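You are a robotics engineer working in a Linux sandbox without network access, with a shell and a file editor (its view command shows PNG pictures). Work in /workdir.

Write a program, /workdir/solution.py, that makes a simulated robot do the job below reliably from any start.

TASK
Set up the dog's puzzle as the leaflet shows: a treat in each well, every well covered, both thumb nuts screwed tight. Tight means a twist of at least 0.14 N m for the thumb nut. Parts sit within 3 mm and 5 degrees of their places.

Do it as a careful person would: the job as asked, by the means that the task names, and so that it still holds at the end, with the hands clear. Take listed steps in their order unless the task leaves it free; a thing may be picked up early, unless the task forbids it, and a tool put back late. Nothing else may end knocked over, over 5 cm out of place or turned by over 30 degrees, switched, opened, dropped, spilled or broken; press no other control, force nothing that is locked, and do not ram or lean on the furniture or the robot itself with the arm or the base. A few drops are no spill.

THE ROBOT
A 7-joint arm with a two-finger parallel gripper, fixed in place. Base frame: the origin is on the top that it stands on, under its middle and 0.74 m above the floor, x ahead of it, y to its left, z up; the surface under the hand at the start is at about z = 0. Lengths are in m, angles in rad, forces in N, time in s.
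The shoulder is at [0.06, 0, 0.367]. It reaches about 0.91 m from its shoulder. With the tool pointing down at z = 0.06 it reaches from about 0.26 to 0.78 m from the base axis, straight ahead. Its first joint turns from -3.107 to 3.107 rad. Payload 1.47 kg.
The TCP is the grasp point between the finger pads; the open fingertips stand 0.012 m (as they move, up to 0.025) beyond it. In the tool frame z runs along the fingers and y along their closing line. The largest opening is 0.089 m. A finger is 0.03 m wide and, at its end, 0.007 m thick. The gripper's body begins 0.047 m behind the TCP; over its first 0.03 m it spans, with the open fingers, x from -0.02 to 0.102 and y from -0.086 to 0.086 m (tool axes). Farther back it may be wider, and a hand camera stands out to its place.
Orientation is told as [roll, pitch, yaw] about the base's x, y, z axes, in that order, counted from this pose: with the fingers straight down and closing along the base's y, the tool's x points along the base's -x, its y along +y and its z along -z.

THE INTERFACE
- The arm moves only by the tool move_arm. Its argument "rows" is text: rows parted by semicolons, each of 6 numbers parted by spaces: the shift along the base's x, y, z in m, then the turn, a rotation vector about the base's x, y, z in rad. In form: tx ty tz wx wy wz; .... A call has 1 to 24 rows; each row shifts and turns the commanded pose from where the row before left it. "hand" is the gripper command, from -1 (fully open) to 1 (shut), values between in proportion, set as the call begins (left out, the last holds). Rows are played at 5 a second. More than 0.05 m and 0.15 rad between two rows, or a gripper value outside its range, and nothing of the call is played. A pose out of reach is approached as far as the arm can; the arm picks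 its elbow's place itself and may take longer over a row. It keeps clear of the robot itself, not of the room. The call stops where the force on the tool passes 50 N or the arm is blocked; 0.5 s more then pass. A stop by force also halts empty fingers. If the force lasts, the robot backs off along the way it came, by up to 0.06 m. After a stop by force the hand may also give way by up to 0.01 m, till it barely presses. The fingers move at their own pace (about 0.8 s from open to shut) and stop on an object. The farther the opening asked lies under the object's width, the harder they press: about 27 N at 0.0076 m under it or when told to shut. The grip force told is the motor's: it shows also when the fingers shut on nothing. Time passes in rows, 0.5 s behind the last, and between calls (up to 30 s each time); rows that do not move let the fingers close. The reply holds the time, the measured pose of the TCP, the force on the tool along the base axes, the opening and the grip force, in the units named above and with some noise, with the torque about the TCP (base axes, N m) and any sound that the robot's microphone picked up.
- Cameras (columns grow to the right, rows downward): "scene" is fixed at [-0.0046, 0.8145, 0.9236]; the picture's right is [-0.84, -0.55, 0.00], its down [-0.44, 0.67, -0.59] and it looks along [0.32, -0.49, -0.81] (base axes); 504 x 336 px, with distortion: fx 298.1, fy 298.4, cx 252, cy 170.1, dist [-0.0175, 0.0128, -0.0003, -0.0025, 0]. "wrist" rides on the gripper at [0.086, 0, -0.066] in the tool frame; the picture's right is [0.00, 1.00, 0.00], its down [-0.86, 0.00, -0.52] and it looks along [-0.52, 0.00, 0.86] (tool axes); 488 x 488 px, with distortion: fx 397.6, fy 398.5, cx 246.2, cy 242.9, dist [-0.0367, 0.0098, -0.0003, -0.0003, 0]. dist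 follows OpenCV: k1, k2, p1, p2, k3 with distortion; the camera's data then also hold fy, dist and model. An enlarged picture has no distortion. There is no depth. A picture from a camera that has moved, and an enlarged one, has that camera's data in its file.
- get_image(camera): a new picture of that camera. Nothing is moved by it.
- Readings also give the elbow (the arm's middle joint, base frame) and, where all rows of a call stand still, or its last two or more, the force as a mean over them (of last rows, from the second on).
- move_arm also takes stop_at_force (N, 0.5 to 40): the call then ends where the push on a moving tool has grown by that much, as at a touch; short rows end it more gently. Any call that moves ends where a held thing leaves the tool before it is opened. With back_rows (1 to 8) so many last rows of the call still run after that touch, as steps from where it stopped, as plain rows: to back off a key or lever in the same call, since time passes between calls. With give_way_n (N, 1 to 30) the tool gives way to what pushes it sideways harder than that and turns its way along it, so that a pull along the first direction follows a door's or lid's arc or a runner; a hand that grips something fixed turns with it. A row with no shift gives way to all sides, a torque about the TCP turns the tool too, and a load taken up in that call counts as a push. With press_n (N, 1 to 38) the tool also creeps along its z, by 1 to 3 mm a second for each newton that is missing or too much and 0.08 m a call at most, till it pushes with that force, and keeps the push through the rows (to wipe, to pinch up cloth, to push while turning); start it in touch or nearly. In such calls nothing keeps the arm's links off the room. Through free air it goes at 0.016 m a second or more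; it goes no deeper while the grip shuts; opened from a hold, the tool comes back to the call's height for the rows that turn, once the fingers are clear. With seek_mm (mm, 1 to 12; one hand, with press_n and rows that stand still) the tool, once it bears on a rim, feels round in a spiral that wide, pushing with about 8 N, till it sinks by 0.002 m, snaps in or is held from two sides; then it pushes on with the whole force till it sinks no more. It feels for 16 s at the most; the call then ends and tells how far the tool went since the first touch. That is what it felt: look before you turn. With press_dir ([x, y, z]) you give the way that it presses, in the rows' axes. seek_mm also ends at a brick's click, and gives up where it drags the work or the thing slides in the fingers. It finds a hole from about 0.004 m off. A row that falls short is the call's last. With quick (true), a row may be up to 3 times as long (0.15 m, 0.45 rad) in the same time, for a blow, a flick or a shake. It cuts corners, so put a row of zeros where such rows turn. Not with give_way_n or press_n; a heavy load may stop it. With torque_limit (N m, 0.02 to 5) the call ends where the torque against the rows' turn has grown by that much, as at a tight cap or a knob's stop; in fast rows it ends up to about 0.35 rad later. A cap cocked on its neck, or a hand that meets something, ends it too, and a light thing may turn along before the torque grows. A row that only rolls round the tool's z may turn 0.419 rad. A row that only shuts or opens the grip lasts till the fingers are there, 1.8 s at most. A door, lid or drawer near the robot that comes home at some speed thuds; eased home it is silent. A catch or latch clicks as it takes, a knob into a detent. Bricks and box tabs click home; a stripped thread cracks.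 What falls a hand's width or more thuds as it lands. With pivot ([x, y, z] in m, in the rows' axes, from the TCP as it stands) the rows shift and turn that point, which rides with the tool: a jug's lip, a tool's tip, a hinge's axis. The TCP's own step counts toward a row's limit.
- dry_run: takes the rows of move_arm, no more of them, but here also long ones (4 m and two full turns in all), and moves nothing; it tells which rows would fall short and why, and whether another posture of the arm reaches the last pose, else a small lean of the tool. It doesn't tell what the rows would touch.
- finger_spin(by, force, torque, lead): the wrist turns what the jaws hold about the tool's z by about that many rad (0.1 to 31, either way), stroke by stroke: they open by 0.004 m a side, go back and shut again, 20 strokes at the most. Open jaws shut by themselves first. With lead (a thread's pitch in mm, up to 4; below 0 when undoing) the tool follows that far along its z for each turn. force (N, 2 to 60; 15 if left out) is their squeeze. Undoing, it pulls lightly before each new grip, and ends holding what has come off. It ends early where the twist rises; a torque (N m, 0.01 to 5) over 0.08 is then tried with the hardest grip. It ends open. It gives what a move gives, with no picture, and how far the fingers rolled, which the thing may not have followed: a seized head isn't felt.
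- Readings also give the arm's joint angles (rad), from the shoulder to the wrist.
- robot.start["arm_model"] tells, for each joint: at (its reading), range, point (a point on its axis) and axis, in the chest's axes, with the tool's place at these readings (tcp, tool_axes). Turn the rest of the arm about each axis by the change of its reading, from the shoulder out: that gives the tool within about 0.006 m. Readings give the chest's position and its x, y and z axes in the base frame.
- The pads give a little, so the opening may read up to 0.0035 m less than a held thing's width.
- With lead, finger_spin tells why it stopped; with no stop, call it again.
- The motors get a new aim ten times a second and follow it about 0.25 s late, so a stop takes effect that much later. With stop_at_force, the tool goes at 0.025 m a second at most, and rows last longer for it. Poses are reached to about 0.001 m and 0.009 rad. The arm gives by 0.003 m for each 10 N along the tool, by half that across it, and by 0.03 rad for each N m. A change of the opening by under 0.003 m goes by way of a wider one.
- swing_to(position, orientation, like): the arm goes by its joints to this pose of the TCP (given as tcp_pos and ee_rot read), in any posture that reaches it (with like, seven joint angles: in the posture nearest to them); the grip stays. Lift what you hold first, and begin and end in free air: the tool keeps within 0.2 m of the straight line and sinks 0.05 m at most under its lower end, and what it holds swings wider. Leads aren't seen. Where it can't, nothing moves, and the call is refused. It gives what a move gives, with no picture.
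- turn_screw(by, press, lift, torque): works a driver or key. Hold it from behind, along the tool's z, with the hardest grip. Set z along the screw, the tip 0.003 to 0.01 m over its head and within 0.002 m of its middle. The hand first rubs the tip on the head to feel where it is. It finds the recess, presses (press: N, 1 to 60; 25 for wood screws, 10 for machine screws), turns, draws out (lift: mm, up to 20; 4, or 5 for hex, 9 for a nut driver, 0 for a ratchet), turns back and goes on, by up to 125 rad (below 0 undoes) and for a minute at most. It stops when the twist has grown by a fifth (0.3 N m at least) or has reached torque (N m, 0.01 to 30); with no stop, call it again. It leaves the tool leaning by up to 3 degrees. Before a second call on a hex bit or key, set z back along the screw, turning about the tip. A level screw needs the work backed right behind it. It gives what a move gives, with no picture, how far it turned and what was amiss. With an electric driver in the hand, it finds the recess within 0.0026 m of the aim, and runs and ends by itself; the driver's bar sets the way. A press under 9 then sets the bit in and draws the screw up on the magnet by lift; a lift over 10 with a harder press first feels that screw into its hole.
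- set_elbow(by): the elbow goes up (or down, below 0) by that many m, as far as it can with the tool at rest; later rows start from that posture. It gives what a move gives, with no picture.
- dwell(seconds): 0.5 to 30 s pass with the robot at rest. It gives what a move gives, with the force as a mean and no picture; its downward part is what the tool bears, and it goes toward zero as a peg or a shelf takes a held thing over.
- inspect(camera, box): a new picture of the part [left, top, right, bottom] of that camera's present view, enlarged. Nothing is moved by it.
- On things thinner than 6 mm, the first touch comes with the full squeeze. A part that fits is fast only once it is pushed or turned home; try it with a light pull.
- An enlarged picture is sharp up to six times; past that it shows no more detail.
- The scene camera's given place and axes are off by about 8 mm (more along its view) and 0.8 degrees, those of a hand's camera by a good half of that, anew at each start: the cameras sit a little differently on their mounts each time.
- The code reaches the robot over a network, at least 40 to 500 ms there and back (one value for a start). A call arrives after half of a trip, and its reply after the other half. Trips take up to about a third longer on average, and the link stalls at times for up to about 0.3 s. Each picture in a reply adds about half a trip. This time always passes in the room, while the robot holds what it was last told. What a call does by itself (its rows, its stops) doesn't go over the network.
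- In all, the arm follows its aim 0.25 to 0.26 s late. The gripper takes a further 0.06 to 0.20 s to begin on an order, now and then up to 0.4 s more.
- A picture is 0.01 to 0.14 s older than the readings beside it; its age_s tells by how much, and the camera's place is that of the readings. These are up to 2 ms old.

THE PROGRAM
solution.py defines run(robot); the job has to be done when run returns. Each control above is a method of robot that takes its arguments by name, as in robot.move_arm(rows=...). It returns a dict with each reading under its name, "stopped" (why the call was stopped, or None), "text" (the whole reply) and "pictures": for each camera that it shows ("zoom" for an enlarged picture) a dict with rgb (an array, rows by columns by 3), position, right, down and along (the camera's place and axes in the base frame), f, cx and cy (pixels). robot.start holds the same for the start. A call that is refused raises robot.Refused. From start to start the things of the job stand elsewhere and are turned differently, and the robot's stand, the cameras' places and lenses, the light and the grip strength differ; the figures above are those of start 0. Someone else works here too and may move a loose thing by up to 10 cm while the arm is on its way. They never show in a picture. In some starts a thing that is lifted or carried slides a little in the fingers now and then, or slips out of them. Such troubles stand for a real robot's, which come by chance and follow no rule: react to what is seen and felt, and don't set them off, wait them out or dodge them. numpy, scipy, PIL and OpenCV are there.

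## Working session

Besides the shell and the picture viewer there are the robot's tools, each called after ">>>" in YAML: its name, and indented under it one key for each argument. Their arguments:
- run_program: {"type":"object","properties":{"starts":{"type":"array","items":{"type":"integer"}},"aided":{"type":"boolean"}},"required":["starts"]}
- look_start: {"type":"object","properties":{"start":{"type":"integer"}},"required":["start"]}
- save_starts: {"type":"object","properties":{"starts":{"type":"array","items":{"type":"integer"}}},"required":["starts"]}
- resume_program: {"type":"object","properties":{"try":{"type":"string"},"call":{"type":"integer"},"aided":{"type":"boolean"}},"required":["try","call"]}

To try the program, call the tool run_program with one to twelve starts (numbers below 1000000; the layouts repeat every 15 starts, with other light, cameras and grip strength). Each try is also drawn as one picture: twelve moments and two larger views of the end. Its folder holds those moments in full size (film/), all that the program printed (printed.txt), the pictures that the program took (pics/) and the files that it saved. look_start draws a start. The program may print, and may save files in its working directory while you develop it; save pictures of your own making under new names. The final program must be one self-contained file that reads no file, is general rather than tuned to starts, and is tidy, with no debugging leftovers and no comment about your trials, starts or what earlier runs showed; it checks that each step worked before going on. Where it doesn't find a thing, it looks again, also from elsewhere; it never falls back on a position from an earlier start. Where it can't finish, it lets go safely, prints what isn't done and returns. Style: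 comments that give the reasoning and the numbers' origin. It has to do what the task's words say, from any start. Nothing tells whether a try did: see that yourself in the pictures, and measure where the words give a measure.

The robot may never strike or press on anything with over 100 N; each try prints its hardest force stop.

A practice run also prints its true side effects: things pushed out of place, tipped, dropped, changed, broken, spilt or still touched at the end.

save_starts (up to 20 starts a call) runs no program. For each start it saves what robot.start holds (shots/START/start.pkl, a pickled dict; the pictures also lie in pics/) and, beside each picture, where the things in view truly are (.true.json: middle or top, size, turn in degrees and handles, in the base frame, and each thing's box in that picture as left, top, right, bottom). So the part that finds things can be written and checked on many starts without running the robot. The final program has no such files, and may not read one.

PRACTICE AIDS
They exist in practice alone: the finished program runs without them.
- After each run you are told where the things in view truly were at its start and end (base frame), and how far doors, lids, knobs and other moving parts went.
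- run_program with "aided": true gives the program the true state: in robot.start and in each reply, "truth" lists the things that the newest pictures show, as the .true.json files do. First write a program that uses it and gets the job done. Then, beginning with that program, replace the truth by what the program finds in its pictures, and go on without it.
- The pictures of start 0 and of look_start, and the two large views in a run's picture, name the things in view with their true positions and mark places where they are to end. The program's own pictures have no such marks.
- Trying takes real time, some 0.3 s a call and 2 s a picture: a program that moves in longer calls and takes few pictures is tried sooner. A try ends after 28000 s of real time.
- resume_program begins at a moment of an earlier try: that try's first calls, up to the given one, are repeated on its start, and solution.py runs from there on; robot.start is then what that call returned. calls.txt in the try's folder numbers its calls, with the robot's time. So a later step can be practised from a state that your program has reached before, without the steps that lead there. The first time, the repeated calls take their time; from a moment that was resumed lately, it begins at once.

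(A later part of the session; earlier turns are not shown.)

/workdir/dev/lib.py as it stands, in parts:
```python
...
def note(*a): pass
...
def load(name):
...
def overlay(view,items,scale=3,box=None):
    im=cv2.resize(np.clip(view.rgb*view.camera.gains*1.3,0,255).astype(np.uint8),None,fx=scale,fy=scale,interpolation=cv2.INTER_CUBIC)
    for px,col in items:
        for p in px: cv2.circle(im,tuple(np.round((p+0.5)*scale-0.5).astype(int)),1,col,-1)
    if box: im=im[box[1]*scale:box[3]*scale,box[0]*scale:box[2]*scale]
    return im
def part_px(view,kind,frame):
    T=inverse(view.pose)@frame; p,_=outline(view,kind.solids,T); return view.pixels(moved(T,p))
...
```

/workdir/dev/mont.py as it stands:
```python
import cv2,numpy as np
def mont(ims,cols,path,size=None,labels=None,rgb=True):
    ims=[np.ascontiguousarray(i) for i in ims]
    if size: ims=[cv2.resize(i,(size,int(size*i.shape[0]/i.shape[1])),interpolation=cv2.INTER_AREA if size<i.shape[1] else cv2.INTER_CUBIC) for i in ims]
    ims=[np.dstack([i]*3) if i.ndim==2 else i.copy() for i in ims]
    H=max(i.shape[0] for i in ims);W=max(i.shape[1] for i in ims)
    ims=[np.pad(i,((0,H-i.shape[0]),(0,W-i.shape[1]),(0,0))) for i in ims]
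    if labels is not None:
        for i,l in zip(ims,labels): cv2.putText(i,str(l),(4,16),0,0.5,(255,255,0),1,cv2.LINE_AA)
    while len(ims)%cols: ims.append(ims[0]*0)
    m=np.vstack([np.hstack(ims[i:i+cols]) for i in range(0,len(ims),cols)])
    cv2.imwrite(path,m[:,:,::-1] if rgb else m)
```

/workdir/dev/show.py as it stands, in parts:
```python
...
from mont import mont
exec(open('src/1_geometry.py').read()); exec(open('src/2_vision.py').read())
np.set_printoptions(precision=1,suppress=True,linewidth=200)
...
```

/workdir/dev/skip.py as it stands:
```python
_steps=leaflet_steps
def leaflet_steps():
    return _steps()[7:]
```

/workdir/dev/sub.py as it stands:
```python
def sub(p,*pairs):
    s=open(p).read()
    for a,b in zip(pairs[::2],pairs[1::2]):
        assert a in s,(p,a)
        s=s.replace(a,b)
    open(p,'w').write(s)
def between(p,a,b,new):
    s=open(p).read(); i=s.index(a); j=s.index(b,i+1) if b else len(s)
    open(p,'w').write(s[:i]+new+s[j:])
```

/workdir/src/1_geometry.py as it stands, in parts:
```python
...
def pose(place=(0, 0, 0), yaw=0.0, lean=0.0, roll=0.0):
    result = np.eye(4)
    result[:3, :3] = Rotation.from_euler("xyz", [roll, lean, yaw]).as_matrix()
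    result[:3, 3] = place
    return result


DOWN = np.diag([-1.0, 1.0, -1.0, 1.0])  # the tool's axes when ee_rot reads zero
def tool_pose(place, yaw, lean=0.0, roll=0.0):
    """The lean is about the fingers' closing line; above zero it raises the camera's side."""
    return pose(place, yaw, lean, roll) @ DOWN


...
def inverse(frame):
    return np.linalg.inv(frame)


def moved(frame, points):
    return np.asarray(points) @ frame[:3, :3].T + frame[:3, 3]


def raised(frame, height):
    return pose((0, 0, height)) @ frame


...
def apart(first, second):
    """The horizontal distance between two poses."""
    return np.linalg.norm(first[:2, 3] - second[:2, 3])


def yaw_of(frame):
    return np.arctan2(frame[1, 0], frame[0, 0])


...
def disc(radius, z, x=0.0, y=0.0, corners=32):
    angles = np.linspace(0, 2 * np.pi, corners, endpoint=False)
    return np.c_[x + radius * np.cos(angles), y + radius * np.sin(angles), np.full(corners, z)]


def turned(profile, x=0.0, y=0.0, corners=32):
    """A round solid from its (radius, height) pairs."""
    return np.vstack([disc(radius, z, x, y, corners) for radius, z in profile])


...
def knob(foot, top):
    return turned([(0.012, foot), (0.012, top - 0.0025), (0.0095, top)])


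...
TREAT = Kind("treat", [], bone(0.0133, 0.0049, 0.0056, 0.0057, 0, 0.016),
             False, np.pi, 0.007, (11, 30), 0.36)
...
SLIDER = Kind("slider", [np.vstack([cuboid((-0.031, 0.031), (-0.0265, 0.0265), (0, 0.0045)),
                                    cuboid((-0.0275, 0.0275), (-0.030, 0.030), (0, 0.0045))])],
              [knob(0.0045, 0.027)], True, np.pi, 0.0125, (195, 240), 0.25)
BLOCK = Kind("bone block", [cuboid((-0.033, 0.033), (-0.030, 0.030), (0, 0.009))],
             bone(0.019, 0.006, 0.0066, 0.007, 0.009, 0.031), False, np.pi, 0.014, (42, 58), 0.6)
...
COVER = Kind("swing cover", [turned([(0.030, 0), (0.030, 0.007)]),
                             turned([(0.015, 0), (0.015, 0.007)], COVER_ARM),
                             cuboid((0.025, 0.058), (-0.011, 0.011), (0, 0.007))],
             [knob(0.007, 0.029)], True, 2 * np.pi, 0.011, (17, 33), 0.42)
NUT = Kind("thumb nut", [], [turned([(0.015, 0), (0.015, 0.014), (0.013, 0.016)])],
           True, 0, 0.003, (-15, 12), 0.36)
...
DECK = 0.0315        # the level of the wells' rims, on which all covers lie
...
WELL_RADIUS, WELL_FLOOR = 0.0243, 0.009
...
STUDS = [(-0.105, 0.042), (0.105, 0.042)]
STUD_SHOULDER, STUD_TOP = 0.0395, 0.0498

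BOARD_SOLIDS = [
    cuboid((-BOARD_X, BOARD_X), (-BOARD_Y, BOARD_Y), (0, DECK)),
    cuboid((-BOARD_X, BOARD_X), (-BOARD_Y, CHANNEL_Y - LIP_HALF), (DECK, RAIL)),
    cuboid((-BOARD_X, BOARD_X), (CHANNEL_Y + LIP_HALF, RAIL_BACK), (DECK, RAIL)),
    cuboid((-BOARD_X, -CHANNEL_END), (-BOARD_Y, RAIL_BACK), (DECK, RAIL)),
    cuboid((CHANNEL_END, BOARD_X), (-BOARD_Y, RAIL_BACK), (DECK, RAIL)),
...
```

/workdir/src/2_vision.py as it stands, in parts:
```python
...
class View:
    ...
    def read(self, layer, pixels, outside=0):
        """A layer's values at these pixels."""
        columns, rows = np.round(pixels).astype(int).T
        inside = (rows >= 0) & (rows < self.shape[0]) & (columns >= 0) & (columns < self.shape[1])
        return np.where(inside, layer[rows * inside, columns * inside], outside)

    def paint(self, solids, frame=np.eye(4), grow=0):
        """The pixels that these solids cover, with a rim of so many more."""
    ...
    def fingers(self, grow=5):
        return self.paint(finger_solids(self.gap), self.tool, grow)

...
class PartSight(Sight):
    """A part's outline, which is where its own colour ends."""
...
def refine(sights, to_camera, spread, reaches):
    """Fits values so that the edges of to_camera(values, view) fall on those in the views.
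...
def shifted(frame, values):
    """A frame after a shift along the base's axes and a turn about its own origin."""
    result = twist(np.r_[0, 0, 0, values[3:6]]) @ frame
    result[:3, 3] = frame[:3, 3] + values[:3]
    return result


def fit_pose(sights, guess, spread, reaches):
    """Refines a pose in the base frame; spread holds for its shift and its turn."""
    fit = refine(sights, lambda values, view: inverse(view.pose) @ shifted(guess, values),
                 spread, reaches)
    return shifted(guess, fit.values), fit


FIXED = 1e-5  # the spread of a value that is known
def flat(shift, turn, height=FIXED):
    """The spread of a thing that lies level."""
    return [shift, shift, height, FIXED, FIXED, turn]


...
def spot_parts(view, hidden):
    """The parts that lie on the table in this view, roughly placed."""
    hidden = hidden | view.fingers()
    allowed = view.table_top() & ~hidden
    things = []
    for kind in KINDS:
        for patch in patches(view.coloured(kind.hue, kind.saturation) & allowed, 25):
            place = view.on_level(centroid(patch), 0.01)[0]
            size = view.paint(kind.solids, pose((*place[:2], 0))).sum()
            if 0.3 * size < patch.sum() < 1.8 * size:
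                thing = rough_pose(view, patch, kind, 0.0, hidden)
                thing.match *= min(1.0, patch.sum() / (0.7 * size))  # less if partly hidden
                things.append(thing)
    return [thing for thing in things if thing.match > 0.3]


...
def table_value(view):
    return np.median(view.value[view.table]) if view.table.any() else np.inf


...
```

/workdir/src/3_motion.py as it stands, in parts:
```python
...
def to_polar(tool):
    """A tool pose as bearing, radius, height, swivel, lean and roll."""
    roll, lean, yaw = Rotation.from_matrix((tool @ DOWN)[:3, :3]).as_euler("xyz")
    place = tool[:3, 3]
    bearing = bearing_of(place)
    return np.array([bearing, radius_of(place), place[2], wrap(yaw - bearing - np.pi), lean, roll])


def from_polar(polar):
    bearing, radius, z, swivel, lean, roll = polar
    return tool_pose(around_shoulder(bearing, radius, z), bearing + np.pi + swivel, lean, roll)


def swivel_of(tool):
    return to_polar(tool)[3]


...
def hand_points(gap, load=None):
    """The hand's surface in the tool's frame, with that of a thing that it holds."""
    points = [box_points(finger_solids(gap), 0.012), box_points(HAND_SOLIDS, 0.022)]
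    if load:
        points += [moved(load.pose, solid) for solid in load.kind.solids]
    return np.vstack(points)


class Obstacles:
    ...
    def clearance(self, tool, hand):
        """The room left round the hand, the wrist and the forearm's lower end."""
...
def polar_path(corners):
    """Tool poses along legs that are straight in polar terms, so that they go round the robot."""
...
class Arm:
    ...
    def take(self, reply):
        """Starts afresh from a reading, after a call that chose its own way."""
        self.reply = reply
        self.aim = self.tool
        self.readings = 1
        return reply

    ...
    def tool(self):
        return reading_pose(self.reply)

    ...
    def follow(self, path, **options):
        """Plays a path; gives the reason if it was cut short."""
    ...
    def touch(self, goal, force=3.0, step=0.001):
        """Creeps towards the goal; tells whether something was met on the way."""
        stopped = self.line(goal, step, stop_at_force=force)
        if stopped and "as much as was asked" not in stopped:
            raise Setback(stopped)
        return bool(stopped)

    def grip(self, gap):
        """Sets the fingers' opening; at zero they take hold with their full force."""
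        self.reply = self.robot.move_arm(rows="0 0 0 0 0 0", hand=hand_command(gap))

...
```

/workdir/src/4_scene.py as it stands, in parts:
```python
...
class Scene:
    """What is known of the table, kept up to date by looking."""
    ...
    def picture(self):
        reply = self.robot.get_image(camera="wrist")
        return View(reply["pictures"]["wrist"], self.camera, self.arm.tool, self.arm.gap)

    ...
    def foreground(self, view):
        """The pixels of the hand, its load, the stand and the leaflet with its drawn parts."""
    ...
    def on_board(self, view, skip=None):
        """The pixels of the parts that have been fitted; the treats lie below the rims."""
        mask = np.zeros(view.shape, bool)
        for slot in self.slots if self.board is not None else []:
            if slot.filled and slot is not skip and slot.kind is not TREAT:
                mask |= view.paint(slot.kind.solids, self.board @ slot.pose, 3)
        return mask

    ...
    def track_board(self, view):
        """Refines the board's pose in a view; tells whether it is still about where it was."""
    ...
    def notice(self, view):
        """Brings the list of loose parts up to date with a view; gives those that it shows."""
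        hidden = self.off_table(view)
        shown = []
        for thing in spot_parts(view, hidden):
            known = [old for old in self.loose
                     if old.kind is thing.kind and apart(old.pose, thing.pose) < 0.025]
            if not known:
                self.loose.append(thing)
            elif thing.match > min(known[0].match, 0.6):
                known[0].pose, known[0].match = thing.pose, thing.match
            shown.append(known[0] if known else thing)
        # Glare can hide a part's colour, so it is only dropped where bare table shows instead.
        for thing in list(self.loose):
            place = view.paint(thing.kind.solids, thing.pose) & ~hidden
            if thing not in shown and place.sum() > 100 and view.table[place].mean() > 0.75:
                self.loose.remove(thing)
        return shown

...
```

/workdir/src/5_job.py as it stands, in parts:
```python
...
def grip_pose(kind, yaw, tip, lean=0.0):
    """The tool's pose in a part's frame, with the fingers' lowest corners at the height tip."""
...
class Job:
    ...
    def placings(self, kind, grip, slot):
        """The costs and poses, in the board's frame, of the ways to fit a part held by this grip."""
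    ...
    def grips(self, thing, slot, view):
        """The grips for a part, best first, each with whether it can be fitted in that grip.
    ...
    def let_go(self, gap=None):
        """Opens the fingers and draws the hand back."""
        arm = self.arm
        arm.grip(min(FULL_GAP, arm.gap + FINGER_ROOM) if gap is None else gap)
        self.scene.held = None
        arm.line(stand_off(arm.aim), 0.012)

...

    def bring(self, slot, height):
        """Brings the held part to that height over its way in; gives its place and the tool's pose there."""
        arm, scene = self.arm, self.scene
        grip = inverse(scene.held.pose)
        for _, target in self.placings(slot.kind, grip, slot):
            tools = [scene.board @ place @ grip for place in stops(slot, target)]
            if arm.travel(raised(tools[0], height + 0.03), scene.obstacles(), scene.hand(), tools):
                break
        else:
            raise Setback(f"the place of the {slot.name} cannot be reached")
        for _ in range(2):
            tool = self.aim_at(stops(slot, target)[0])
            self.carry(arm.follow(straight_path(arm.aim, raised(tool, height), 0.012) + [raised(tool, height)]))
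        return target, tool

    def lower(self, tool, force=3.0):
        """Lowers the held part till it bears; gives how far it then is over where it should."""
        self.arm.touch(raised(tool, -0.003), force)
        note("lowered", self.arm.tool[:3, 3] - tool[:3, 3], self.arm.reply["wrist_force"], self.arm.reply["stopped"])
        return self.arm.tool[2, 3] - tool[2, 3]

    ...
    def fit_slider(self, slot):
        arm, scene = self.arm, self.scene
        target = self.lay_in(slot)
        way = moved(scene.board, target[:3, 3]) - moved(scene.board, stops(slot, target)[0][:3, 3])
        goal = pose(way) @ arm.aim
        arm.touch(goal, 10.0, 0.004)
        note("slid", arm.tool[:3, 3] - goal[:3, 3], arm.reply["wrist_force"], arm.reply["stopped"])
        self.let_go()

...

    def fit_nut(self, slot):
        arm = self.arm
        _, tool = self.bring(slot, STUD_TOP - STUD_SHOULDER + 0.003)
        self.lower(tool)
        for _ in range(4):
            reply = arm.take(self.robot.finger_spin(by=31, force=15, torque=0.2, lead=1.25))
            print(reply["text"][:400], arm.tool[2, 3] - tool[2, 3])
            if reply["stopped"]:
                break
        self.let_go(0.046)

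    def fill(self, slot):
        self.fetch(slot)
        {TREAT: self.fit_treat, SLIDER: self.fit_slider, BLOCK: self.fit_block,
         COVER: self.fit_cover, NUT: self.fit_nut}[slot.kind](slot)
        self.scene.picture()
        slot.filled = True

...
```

View /workdir/my/show.png

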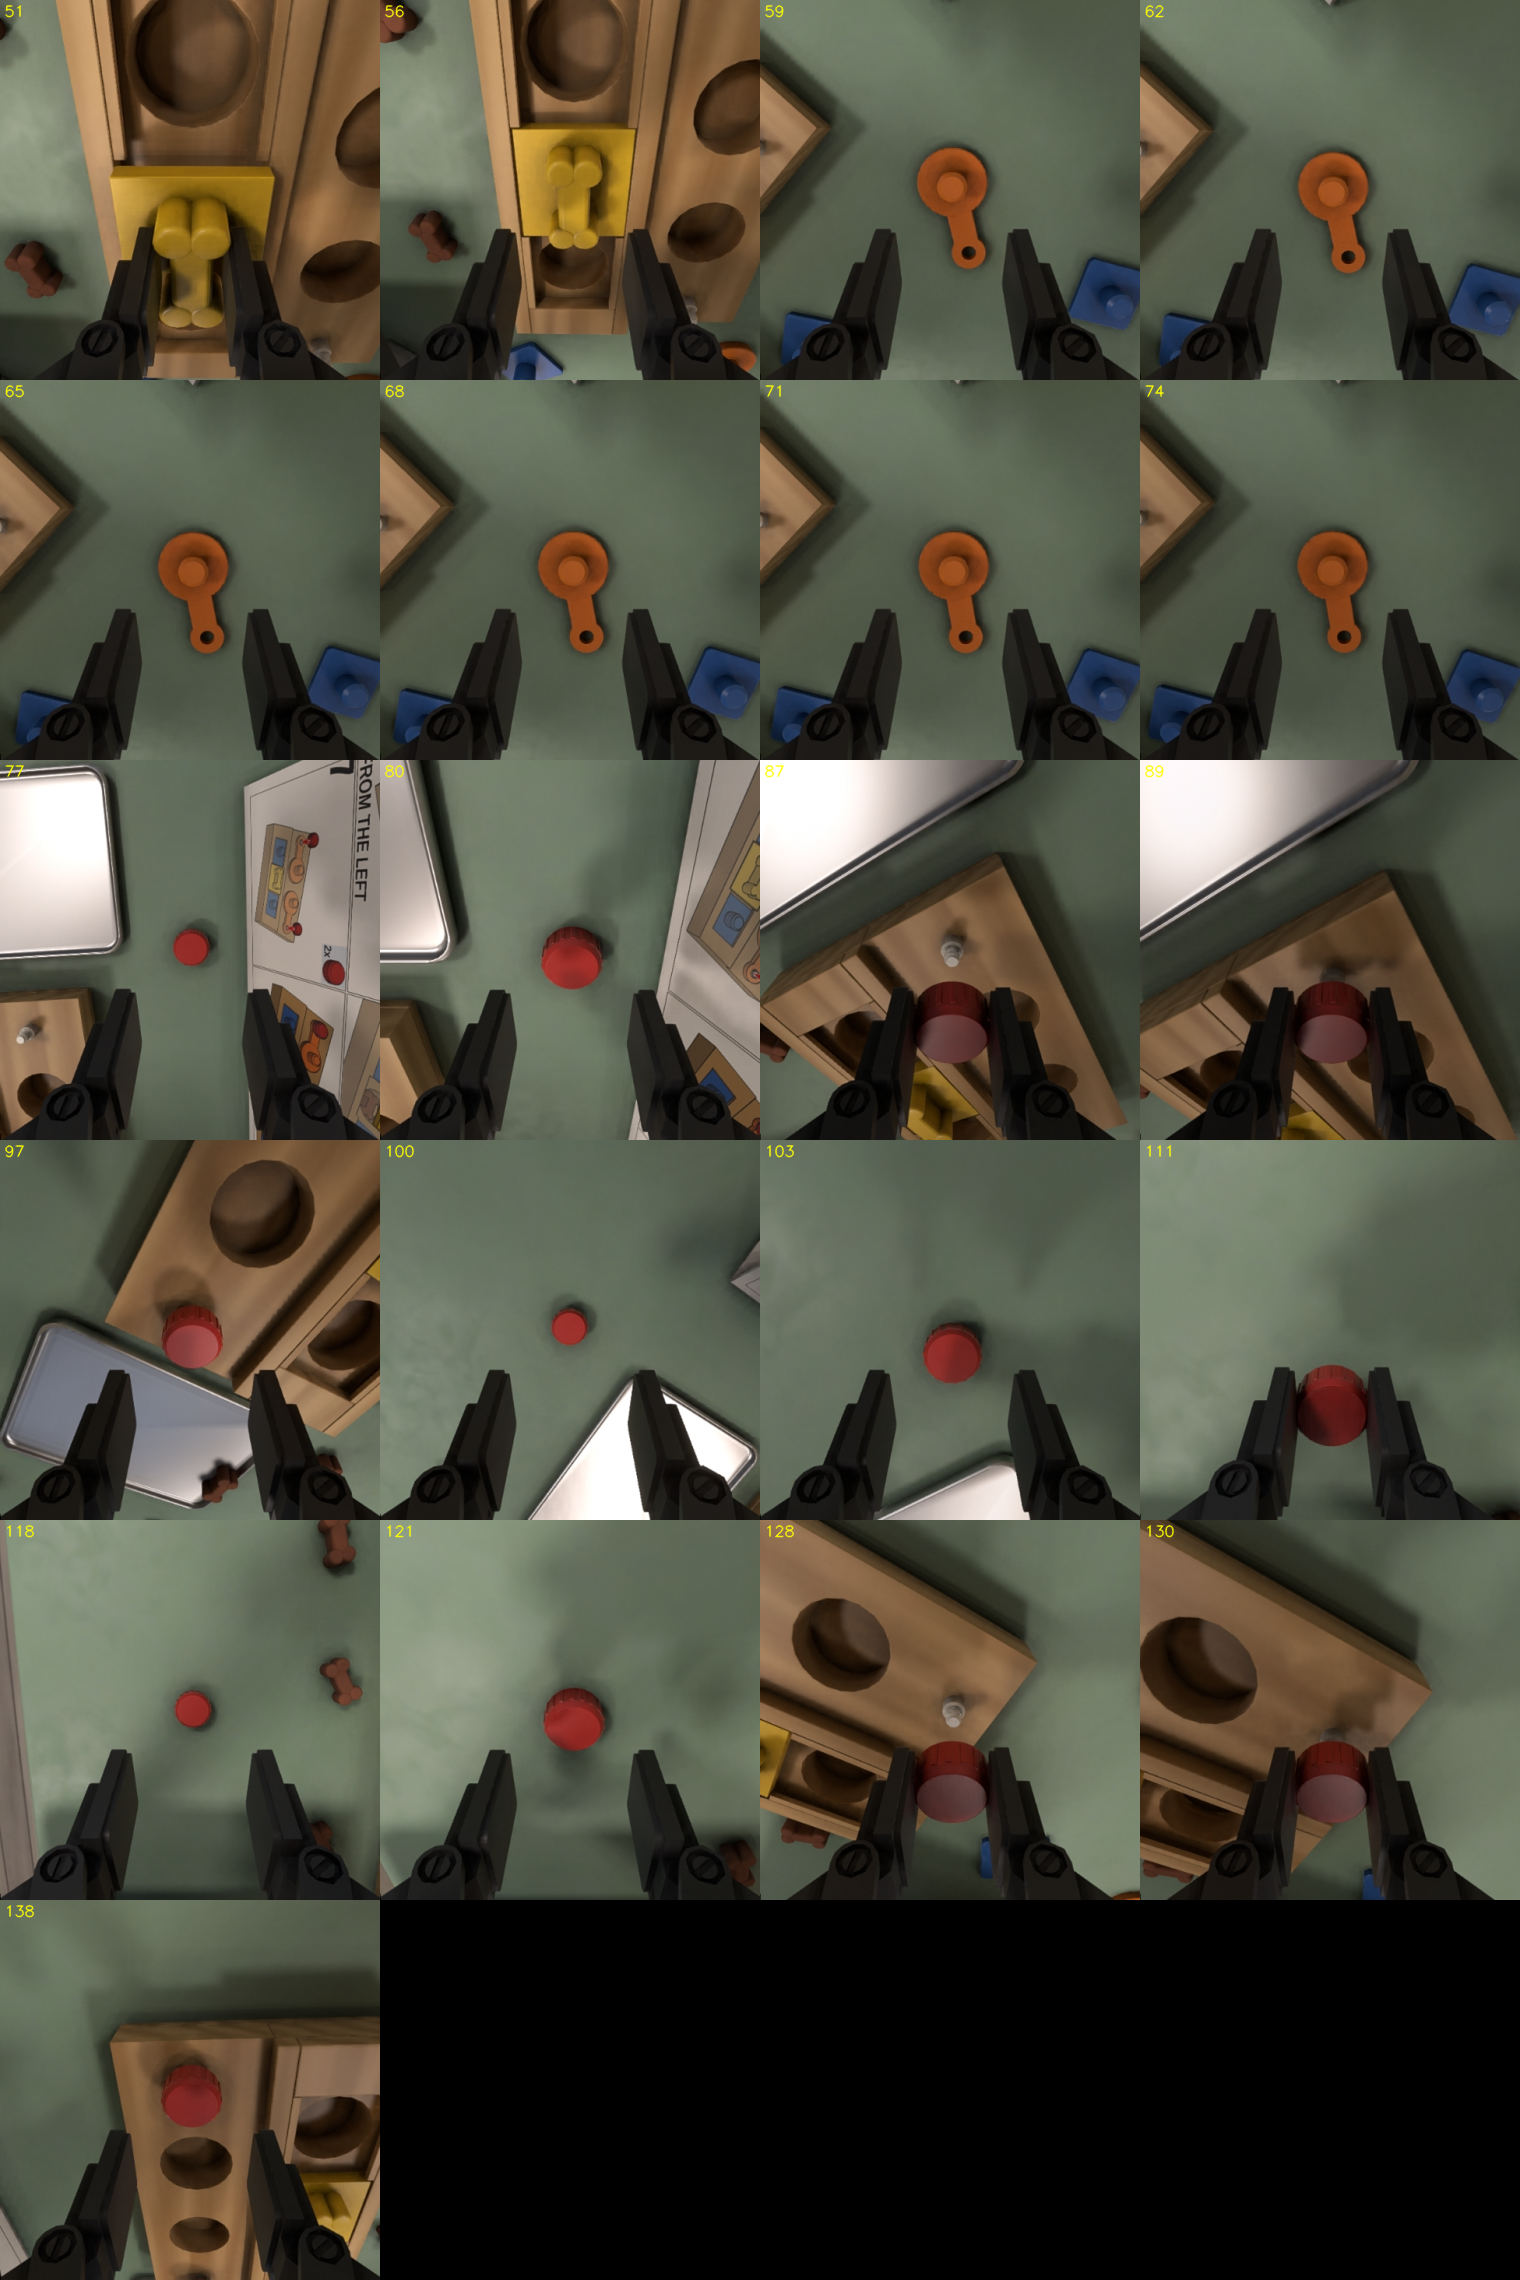

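```bash
cd /workdir && python3 - <<'EOF'
exec(open('/workdir/dev/lib.py').read())
L,cam,V=load('020'); N={(n[0],n[1]):n for n in L['notes']}
class R: start=L['start']
sc=Scene(R,None); sc.camera=cam; sc.leaflet=[n for n in L['notes'] if n[1]=='leaflet'][0][2]; sc.board=N[51,'track'][2]
for n in list(V)[:5]+[59]:
    sc.notice(V[n]); print(n,[(t.kind.name[:2],(1000*t.pose[:2,3]).round().tolist(),round(t.match,2)) for t in sc.loose if t.kind is COVER or apart(t.pose,pose((.42,.06,0)))<0.1])
print([ (e['n'],e['reply']['joint angles'][6]) for e in L['log'] if e['n'] in (91,132)])
EOF
```

```text
5 [('sw', [205.0, -122.0], np.float64(0.91))]
8 [('sw', [203.0, -121.0], np.float64(0.92))]
11 [('sw', [203.0, -121.0], np.float64(0.92)), ('sw', [424.0, 64.0], np.float64(0.91))]
14 [('sw', [203.0, -121.0], np.float64(0.92)), ('sw', [422.0, 59.0], np.float64(0.92))]
17 [('sw', [203.0, -121.0], np.float64(0.92)), ('sw', [422.0, 59.0], np.float64(0.92))]
59 [('sw', [203.0, -121.0], np.float64(0.92)), ('sw', [424.0, 63.0], np.float64(0.91))]
[(91, 0.674), (132, -0.433)]
```

```bash
cd /workdir && python3 - <<'EOF'
exec(open('/workdir/dev/lib.py').read())
L,cam,V=load('020'); N={(n[0],n[1]):n for n in L['notes']}
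class R: start=L['log'][57]['reply']|{'pictures':L['start']['pictures']}
job=Job(R); sc=job.scene; sc.camera=cam; sc.leaflet=[n for n in L['notes'] if n[1]=='leaflet'][0][2]; sc.board=N[51,'track'][2]
for n in list(V)[:5]+[39,59]: sh=sc.notice(V[n])
print([(t.kind.name[:2],(1000*t.pose[:2,3]).round().tolist(),round(float(t.match),2)) for t in sc.loose])
t=[t for t in sh if t.kind is COVER][0]
g=list(job.grips(t,sc.slots[8],V[59])); print(len(g),[f for _,f in g])
EOF
```

```text
[('sw', [203.0, -121.0], 0.92), ('sl', [449.0, -118.0], 0.97), ('sl', [210.0, 48.0], 0.97), ('tr', [155.0, 228.0], 0.75), ('sw', [424.0, 63.0], 0.91), ('tr', [223.0, 551.0], 0.86), ('tr', [145.0, 492.0], 0.75), ('tr', [158.0, 382.0], 0.72), ('th', [419.0, 677.0], 0.8), ('th', [477.0, 460.0], 0.81), ('tr', [225.0, 682.0], 0.67), ('tr', [433.0, 68.0], 0.53)]
0 []
```

```bash
cd /workdir && python3 - <<'EOF'
exec(open('/workdir/dev/lib.py').read())
L,cam,V=load('017'); N={(n[0],n[1]):n for n in L['notes']}
ims=[]
for n in (70,100):
    v=V[n]; h=N[n,'held'][3]; h=DOWN@pose((0,0,0),yaw_of(DOWN@h)); h[:3,3]=(0,0,0.0373)
    f=refine([PartSight(v,v.fingers(4),SLIDER)],lambda x,_:inverse(cam.mount)@shifted(h,x),[0.004,0.002,FIXED,FIXED,FIXED,0.1],(0.002,0.001,0.0006))
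    h=shifted(h,f.values); print(1000*h[:3,3],f.share,f.misfit)
    ims.append(overlay(v,[(part_px(v,SLIDER,v.tool@h),(255,255,0))],3,(110,180,378,400)))
for n in (44,92):
    v=V[n]; h=N[n,'measure'][3]; h[2,3]=0
    h,f=fit_pose([PartSight(v,v.fingers(4),SLIDER)],h,flat(0.01,0.1),(0.002,0.001))
    ims.append(overlay(v,[(part_px(v,SLIDER,h),(255,255,0))],3,(110,110,378,330)))
mont(ims,2,'my/o.png')
EOF
```

```text
[ 0.  -0.4 37.3] 0.8275862068965517 0.61878629418827
[ 1.2 -0.4 37.3] 0.9888888888888889 0.2089602093275788
```

View /workdir/my/o.png

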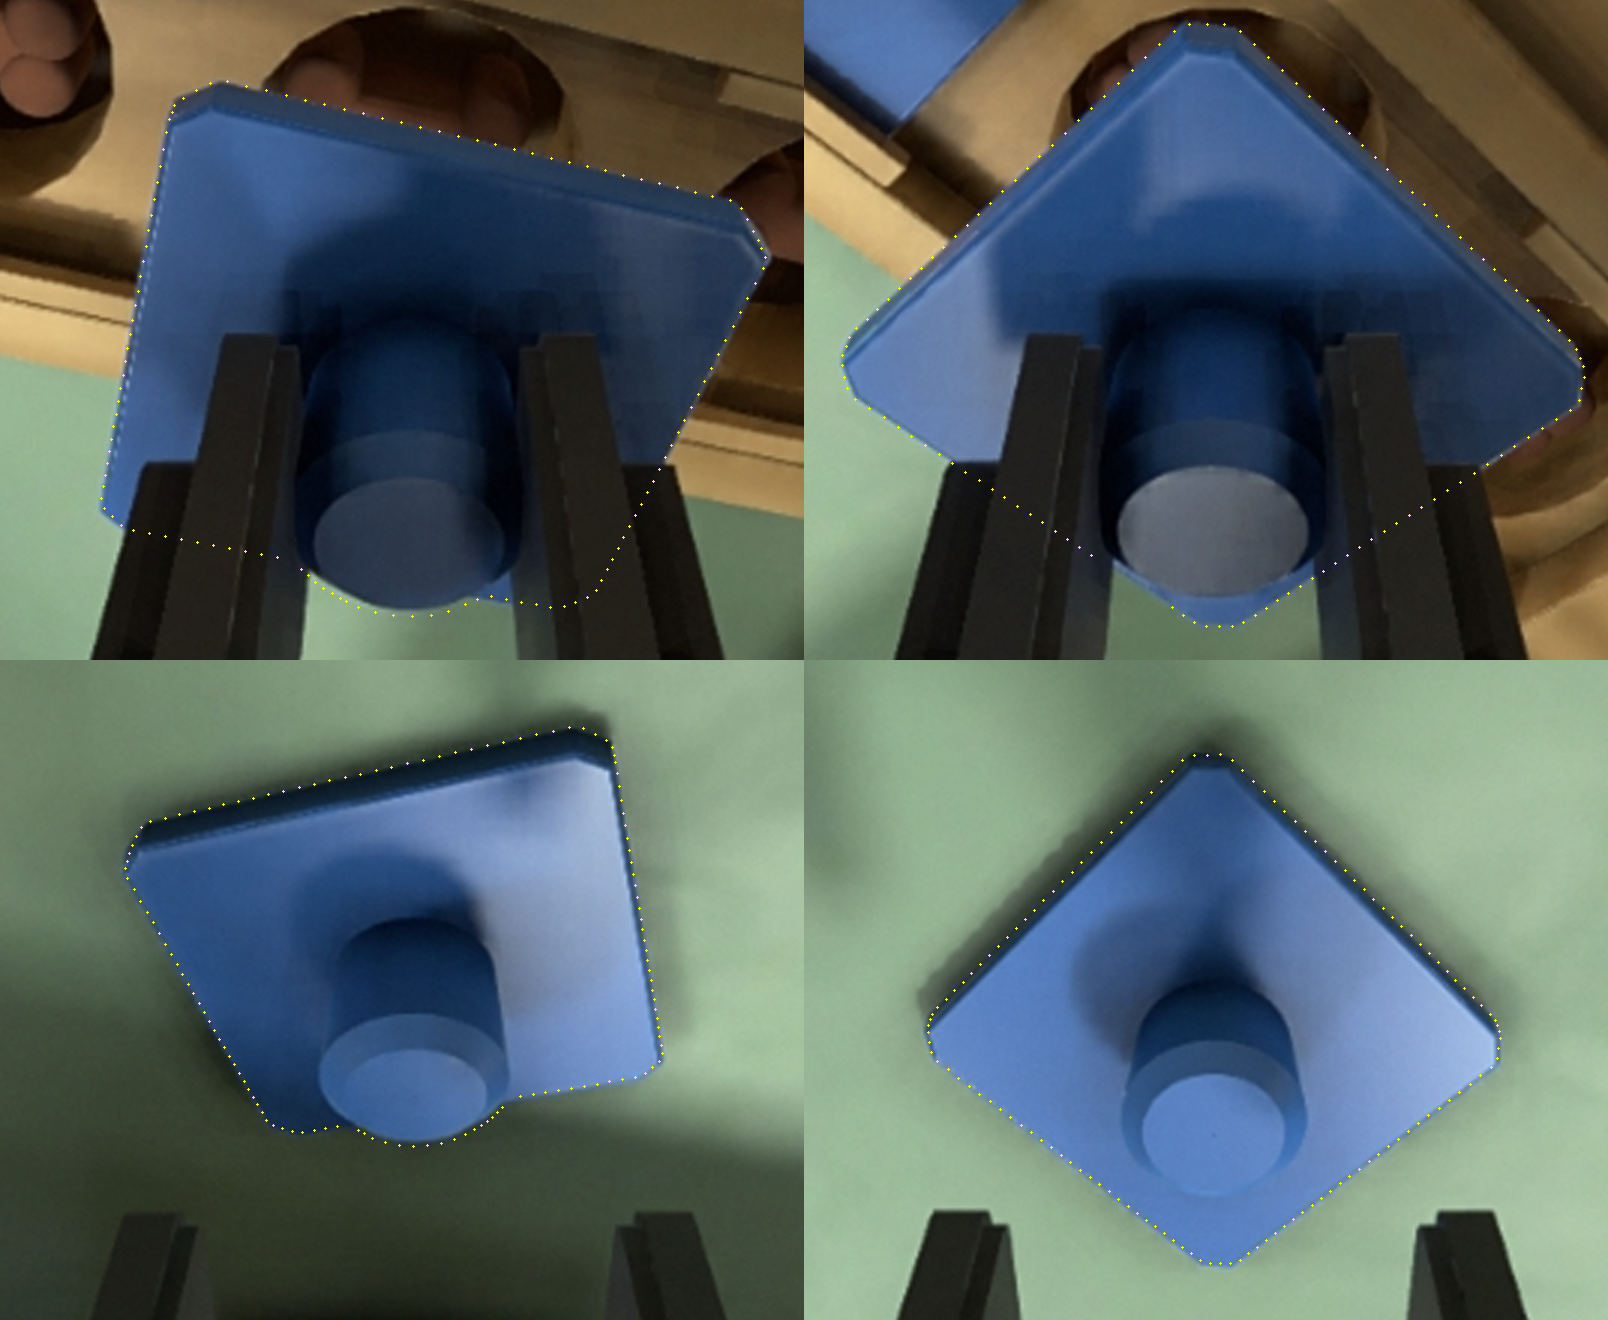

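```bash
cd /workdir && python3 - <<'EOF'
exec(open('dev/sub.py').read())
sub('src/1_geometry.py','turned([(0.012, foot), (0.012, top - 0.0025), (0.0095, top)])','turned([(0.012, foot), (0.012, top - 0.004), (0.009, top)])',
'STUD_SHOULDER, STUD_TOP = 0.0395, 0.0498','STUD_SHOULDER, STUD_TOP = 0.041, 0.0498')
sub('src/2_vision.py','''            if 0.3 * size < patch.sum() < 1.8 * size:
''','''            # Treats and covers share their hue, but a cover is either stronger in colour or aglare.
            dull = np.median(view.saturation[patch]) < 0.72 and np.median(view.value[patch]) < table_value(view)
            if 0.3 * size < patch.sum() < 1.8 * size and {TREAT: dull, COVER: not dull}.get(kind, True):
''')
sub('src/4_scene.py','''        # Glare can hide a part's colour, so it is only dropped where bare table shows instead.
        for thing in list(self.loose):
            place = view.paint(thing.kind.solids, thing.pose) & ~hidden
            if thing not in shown and place.sum() > 100 and view.table[place].mean() > 0.75:
''','''        # Glare can hide a part's colour, so it is only dropped where something else shows instead.
        known = np.any([view.table] + [view.paint(thing.kind.solids, thing.pose, 2) for thing in shown], axis=0)
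        for thing in list(self.loose):
            place = view.paint(thing.kind.solids, thing.pose) & ~hidden
            if thing not in shown and place.sum() > 100 and known[place].mean() > 0.75:
''')
s=open('src/4_scene.py').read()
s+='''
    def measure_fitted(self, slot, view):
        """The pose, in the board's frame, of the part that lies at a slot; None if none shows."""
        kind = slot.kind
        hidden = self.foreground(view) | self.on_board(view, slot)
        if kind in (TREAT, SLIDER, BLOCK):
            hidden |= view.paint(BOARD_SOLIDS[1:5], self.board, 2)
        if kind is TREAT:
            hidden |= ~view.paint([disc(WELL_RADIUS - 0.001, DECK, *slot.pose[:2, 3])], self.board)
        spread = flat(0.01, 0.2 if kind.symmetry else FIXED, 0.003 if kind is NUT else FIXED)
        found, fit = fit_pose([PartSight(view, hidden, kind)], self.board @ slot.pose, spread,
                              (0.005, 0.003, 0.001, 0.001))
        note("fitted", slot.name, inverse(slot.pose) @ inverse(self.board) @ found, fit)
        return inverse(self.board) @ found if fit.share > 0.4 else None
'''
open('src/4_scene.py','w').write(s)
between('src/5_job.py','    def fit_nut(','    def fill(','''    def sweep(self, slot):
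        """The tool poses, evenly spaced, of the widest clear stroke round a stud."""
        stud = self.scene.board @ slot.pose @ grip_pose(NUT, 0, NUT.tip)
        obstacles, hand = self.scene.obstacles(), hand_points(0.046)
        polar = to_polar(stud)
        runs = [[]]
        for swivel in np.arange(2.5, -2.51, -0.1):  # clockwise from above, as a nut is screwed on
            tool = from_polar([*polar[:3], swivel, 0, 0])
            if obstacles.clearance(tool, hand) > 0.002:
                runs[-1].append(tool)
            else:
                runs.append([])
        run = max(runs, key=len)
        spare = max(0, len(run) - 29)
        return run[spare // 2:][:29]

    def fit_nut(self, slot):
        arm = self.arm
        sweep = self.sweep(slot)
        stroke = 0.1 * (len(sweep) - 1)
        note("sweep", swivel_of(sweep[0]), stroke)
        start = inverse(self.scene.board) @ sweep[0] @ self.scene.held.pose
        _, tool = self.bring(slot, STUD_TOP - STUD_SHOULDER + 0.003, [pose(slot.pose[:3, 3], yaw_of(start))])
        height = self.lower(tool)
        rolled = 0.0
        while rolled < 50:
            reply = arm.take(self.robot.finger_spin(by=stroke, force=15, torque=0.2, lead=1.25))
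            self.scene.held = None
            rolled += reply["fingers rolled"]
            note("spin", reply["fingers rolled"], reply["strokes"], swivel_of(arm.tool), arm.tool[:3, 3] - tool[:3, 3], reply["stopped"])
            if reply["stopped"]:
                break
            axis = raised(self.sweep_at(slot, sweep[0]), max(0, height - 0.00125 * rolled / (2 * np.pi)))
            arm.follow(polar_path([arm.polar, to_polar(axis)]))
        self.let_go(0.046)

    def sweep_at(self, slot, tool):
        return tool_pose(moved(self.scene.board @ slot.pose, grip_pose(NUT, 0, NUT.tip)[:3, 3]), yaw_of(tool) + np.pi)

''')
sub('src/5_job.py','def bring(self, slot, height):','def bring(self, slot, height, targets=None):',
'for _, target in self.placings(slot.kind, grip, slot):\n            tools','for target in targets or [target for _, target in self.placings(slot.kind, grip, slot)]:\n            tools',
'''        self.scene.picture()
        slot.filled = True''','''        view = self.scene.picture()
        slot.filled = True
        self.scene.track_board(view)
        self.scene.measure_fitted(slot, view)''',
'''        way = moved(scene.board, target''','''        # Let go for a moment, so that it lies flat and passes under the lips.
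        arm.grip(arm.gap + 0.006)
        arm.grip(0)
        way = moved(scene.board, target''','arm.touch(goal, 10.0, 0.004)','arm.touch(goal, 4.0, 0.003)')
EOF
sed -i 's/\[7:\]/[8:]/' dev/skip.py; ./mk.sh dev dev/skip.py
```

```text
(no output)
```

>>> run_program:
  starts: [11]
  aided: true

```text
start 11: the program ran to its end; ended at 185 s after 118 calls; force stops 0; side effects: none; picture: runs/021_start11/film.png
truly, at the start (base frame, m): puzzle board middle [0.436, 0.342, 0.025], turned 92.0 degrees; bone treat middle [0.093, 0.458, 0.008], turned 26.0 degrees; bone treat middle [0.127, 0.229, 0.012], turned 171.0 degrees; bone treat middle [0.27, 0.131, 0.008], turned 146.0 degrees; bone treat middle [0.274, 0.324, 0.008], turned -179.0 degrees; bone treat middle [0.284, 0.396, 0.008], turned 147.0 degrees; puzzle slider middle [0.595, 0.085, 0.014], turned 71.0 degrees; swing cover middle [0.738, 0.161, 0.015], turned -154.0 degrees; puzzle slider middle [0.624, 0.302, 0.014], turned 98.0 degrees; swing cover middle [0.729, 0.452, 0.015], turned -163.0 degrees; bone block middle [0.582, 0.43, 0.016], turned 75.0 degrees; thumb nut middle [-0.06, 0.365, 0.008], turned 126.0 degrees; thumb nut middle [0.155, 0.439, 0.008], turned 105.0 degrees; treat tray middle [0.104, 0.251, 0.005], turned 12.0 degrees; dog puzzle leaflet middle [0.377, 0.605, 0.133], turned -2.0 degrees
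truly, at the end (base frame, m): puzzle board middle [0.436, 0.342, 0.025], turned 92.0 degrees; bone treat middle [0.127, 0.229, 0.012], turned 171.0 degrees; bone treat middle [0.27, 0.131, 0.008], turned 146.0 degrees; bone treat middle [0.284, 0.396, 0.008], turned 147.0 degrees; puzzle slider middle [0.595, 0.085, 0.014], turned 71.0 degrees; swing cover middle [0.73, 0.16, 0.015], turned -137.0 degrees; puzzle slider middle [0.624, 0.302, 0.014], turned 98.0 degrees; swing cover middle [0.396, 0.276, 0.047], turned 92.0 degrees; bone block middle [0.582, 0.43, 0.016], turned 75.0 degrees; thumb nut middle [-0.06, 0.365, 0.008], turned 126.0 degrees
118 setback stopped in row 1: the held thing left the tool; the commanded pose is now the measured one
74, in do
    self.fill(slot)
    ~~~~~~~~~^^^^^^
  File "solution.py", line 1561, in fill
    {TREAT: self.fit_treat, SLIDER: self.fit_slider, BLOCK: self.fit_block,
    ~~~~~~~~~~~~~~~~~~~~~~~~~~~~~~~~~~~~~~~~~~~~~~~~~~~~~~~~~~~~~~~~~~~~~~~
     COVER: self.fit_cover, NUT: self.fit_nut}[slot.kind](slot)
     ~~~~~~~~~~~~~~~~~~~~~~~~~~~~~~~~~~~~~~~~~~~~~~~~~~~~^^^^^^
  File "solution.py", line 1513, in fit_cover
    _, tool = self.bring(slot, height)
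              ~~~~~~~~~~^^^^^^^^^^^^^^
  File "solution.py", line 1462, in bring
    if arm.travel(raised(tools[0], height + 0.03), scene.obstacles(), scene.hand(), tools):
       ~~~~~~~~~~^^^^^^^^^^^^^^^^^^^^^^^^^^^^^^^^^^^^^^^^^^^^^^^^^^^^^^^^^^^^^^^^^^^^^^^^^
  File "solution.py", line 940, in travel
    raise Setback(stopped)
<run_path>.Setback: stopped in row 1: the held thing left the tool; the commanded pose is now the measured one
```

```bash
cd /workdir;  python3 dev/show.py 021 30 300 -p -k=grip,held,lowered,sweep,spin,fitted,setback,calibration | cut -c1-150
```

```text
36 calibration s0.98/m0.3
72 grip swing cover [-3.6  0.  39.1][180.  -25.8  -0. ] False
81 held swing cover [-13.5  -0.   37.3][   0.1   24.8 -179.9] s1.0/m0.23
90 grip swing cover [-0.  -0.  36.1][180.    0.   68.8] True
99 held swing cover [-0.4 -0.  34.6][ -0.4   0.1 110.9] s0.92/m0.56
101 held swing cover [-0.2 -0.1 34.4][ -0.2  -0.1 110.9] s0.93/m0.51
103 lowered [-0.3  0.4  0.2] [0.3 0.1 1.4] stopped in row 24: the force on the tool changed by as much as was ask
106 fitted left swing cover [-0.1 -0.4  0. ][-0. -0. -0.] s0.99/m0.4
111 grip swing cover [-0.  -0.  36.1][180.    0.  -34.4] True
118 setback stopped in row 1: the held thing left the tool; the commanded pose is 
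```

```bash
cd /workdir;  python3 dev/show.py 021 36 300 -q -c | cut -c1-170 | sed -n '1,40p;72,90p'; python3 dev/show.py 021 36 300 -k=measure | cut -c1-150
```

```text
36 get_image ['look_at', 'calibrate', 'explore'] {'camera': 'wrist'} taken   
37 dry_run ['travel', 'look_at', 'examine'] {'rows': 17} would fall short: row 4, 5, 6, 7, 8, 9, 10, 11, 12, 13, 14,    
38 dry_run ['travel', 'look_at', 'examine'] {'rows': 24} would fall short: row 20, 21, 22, 23, 24 (row 20: the arm is   
39 dry_run ['travel', 'look_at', 'examine'] {'rows': 24} would fall short: row 20, 21, 22, 23, 24 (row 20: the arm is   
40 dry_run ['travel', 'look_at', 'examine'] {'rows': 12} would fall short: row 2, 3, 4, 5, 6, 7, 8, 9, 10, 11 (row 2:   
41 dry_run ['travel', 'look_at', 'examine'] {'rows': 19} would fall short: row 14, 15, 16, 17, 18, 19 (row 14: the ar   
42 dry_run ['travel', 'look_at', 'examine'] {'rows': 19} would fall short: row 14, 15, 16, 17, 18, 19 (row 14: the ar   
43 dry_run ['travel', 'look_at', 'examine'] {'rows': 23} would fall short: row 7, 9, 10, 11, 13, 14, 15, 16, 17, 18,    
44 dry_run ['travel', 'look_at', 'examine'] {'rows': 24} would fall short: row 21, 22, 23, 24 (row 21: the arm is str   
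45 dry_run ['travel', 'look_at', 'examine'] {'rows': 24} would fall short: row 21, 22, 23, 24 (row 21: the arm is str   
46 dry_run ['travel', 'look_at', 'examine'] {'rows': 17} would fall short: row 4, 5, 6, 7, 8, 9, 10, 11, 12, 14, 16 (   
47 dry_run ['travel', 'look_at', 'examine'] {'rows': 24} would fall short: row 21, 22, 23, 24 (row 21: the arm is str   
48 dry_run ['travel', 'look_at', 'examine'] {'rows': 24} would fall short: row 21, 22, 23, 24 (row 21: the arm is str   
49 dry_run ['travel', 'look_at', 'examine'] {'rows': 12} would fall short: row 2, 3, 4, 5, 6, 7, 8, 9, 10, 11 (row 2:   
50 dry_run ['travel', 'look_at', 'examine'] {'rows': 18} would fall short: row 14, 15, 16, 17, 18 (row 14: the arm is   
51 dry_run ['travel', 'look_at', 'examine'] {'rows': 18} would fall short: row 14, 15, 16, 17, 18 (row 14: the arm is   
52 dry_run ['travel', 'look_at', 'examine'] {'rows': 24} would fall short: row 13, 14, 15, 16, 17, 18, 19, 20, 21, 22   
53 dry_run ['travel', 'look_at', 'examine'] {'rows': 24} would fall short: row 21, 22, 23, 24 (row 21: joint 7 at its   
54 dry_run ['travel', 'look_at', 'examine'] {'rows': 24} would fall short: row 21, 22, 23, 24 (row 21: joint 7 at its   
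55 dry_run ['travel', 'look_at', 'examine'] {'rows': 23} would fall short: row 17, 18, 19, 20, 21 (row 17: the arm is   
56 dry_run ['travel', 'look_at', 'examine'] {'rows': 24} would fall short: row 23, 24 (row 23: the arm is stretched;    
57 dry_run ['travel', 'look_at', 'examine'] {'rows': 24} would fall short: row 23, 24 (row 23: the arm is stretched;    
58 dry_run ['travel', 'look_at', 'examine'] {'rows': 18} would fall short: row 4, 5, 7, 10 (row 4: joint 6 at its end   
59 dry_run ['travel', 'look_at', 'examine'] {'rows': 24} every row is in reach   
60 move_arm ['travel', 'look_at', 'examine'] {'rows': 24} [674.4 381.3 156.3] [0.5, -0.6, -1.2] 0.0887 
61 move_arm ['travel', 'look_at', 'examine'] {'rows': 2} [674.8 381.2 157.7] [0.6, 0.1, 0.1] 0.0887 
62 get_image ['look_at', 'examine', 'fetch'] {'camera': 'wrist'} taken   
63 dry_run ['travel', 'pick', 'fetch'] {'rows': 12} would fall short: row 2, 3, 4, 5, 6, 7, 12 (row 2: the arm i   
64 dry_run ['travel', 'pick', 'fetch'] {'rows': 22} would fall short: row 18, 19, 20, 21, 22 (row 18: the arm is   
65 dry_run ['travel', 'pick', 'fetch'] {'rows': 24} would fall short: row 17, 18, 19, 20, 24 (row 17: the arm is   
66 dry_run ['travel', 'pick', 'fetch'] {'rows': 10} would fall short: row 2, 3, 4, 5, 6, 10 (row 2: the arm is s   
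67 dry_run ['travel', 'pick', 'fetch'] {'rows': 20} would fall short: row 16, 17, 18, 19, 20 (row 16: the arm is   
68 dry_run ['travel', 'pick', 'fetch'] {'rows': 23} would fall short: row 16, 17, 18, 19, 23 (row 16: the arm is   
69 dry_run ['travel', 'pick', 'fetch'] {'rows': 15} would fall short: row 4, 5, 6, 7, 8, 9, 10, 15 (row 4: the a   
70 dry_run ['travel', 'pick', 'fetch'] {'rows': 24} every row is in reach   
71 move_arm ['travel', 'pick', 'fetch'] {'rows': 24, 'hand': 0.09909909909909909} [688.7 439.5  82.2] [-0.3, -0.1, -1.1] 0.0393 
72 move_arm ['travel', 'pick', 'fetch'] {'rows': 2} [688.9 439.   81.2] [0.2, 0.7, 0.4] 0.0393 
73 get_image ['pick', 'fetch', 'fill'] {'camera': 'wrist'} taken   
74 move_arm ['line', 'pick', 'fetch'] {'rows': 1} [688.9 439.   81.3] [-0.6, 0.3, 0.9] 0.0393 
75 move_arm ['line', 'touch', 'pick'] {'rows': 15, 'stop_at_force': 3.0} [701.3 443.1  39.7] [0.0, 0.1, 0.3] 0.0393 
107 dry_run ['travel', 'look_at', 'examine'] {'rows': 17} every row is in reach   
108 move_arm ['travel', 'look_at', 'examine'] {'rows': 19} [710.9 156.1 175.5] [0.9, -0.2, -0.1] 0.0397 
109 get_image ['look_at', 'examine', 'fetch'] {'camera': 'wrist'} taken   
110 dry_run ['travel', 'pick', 'fetch'] {'rows': 11} every row is in reach   
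111 move_arm ['travel', 'pick', 'fetch'] {'rows': 12, 'hand': 0.09913151300976009} [716.4 150.7  80.2] [0.8, -0.5, 0.2] 0.0397 
112 get_image ['pick', 'fetch', 'fill'] {'camera': 'wrist'} taken   
113 move_arm ['line', 'pick', 'fetch'] {'rows': 1} [716.3 150.7  80.1] [-0.5, 0.0, 0.1] 0.0397 
114 move_arm ['line', 'touch', 'pick'] {'rows': 15, 'stop_at_force': 3.0} [716.4 149.6  36.2] [0.2, 0.1, -0.5] 0.0397 
115 move_arm ['pick', 'fetch', 'fill'] {'rows': 1, 'hand': 1.0} [716.5 149.7  36.6] [-0.3, -0.9, 0.0] 0.0236 
116 move_arm ['line', 'pick', 'fetch'] {'rows': 4} [714.4 150.   80.4] [-0.1, -0.2, 0.5] 0.0001 
117 dry_run ['travel', 'bring', 'fit_cover'] {'rows': 22} every row is in reach   
118 move_arm ['travel', 'bring', 'fit_cover'] {'rows': 22} [714.1 149.9  79.7] [0.2, -0.4, 0.6] 0.0001 stopped in row 1: the held thing left the tool; the commanded pose 
62 measure swing cover [705.4 444.3   0. ][-0.  -0.  17.8] [s1.0/m0.25]
73 measure swing cover [705.2 444.3   0. ][-0.  -0.  17.6] [s1.0/m0.29]
88 measure swing cover [442.6 104.    0. ][-0.  -0.   0.2] [s1.0/m0.21]
91 measure swing cover [442.7 104.1   0. ][-0.  -0.  -0.1] [s1.0/m0.34]
109 measure swing cover [716.2 150.4   0. ][ 0.  -0.  26.9] [s1.0/m0.32]
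112 measure swing cover [716.  150.3   0. ][ 0.  -0.  26.8] [s1.0/m0.39]
```

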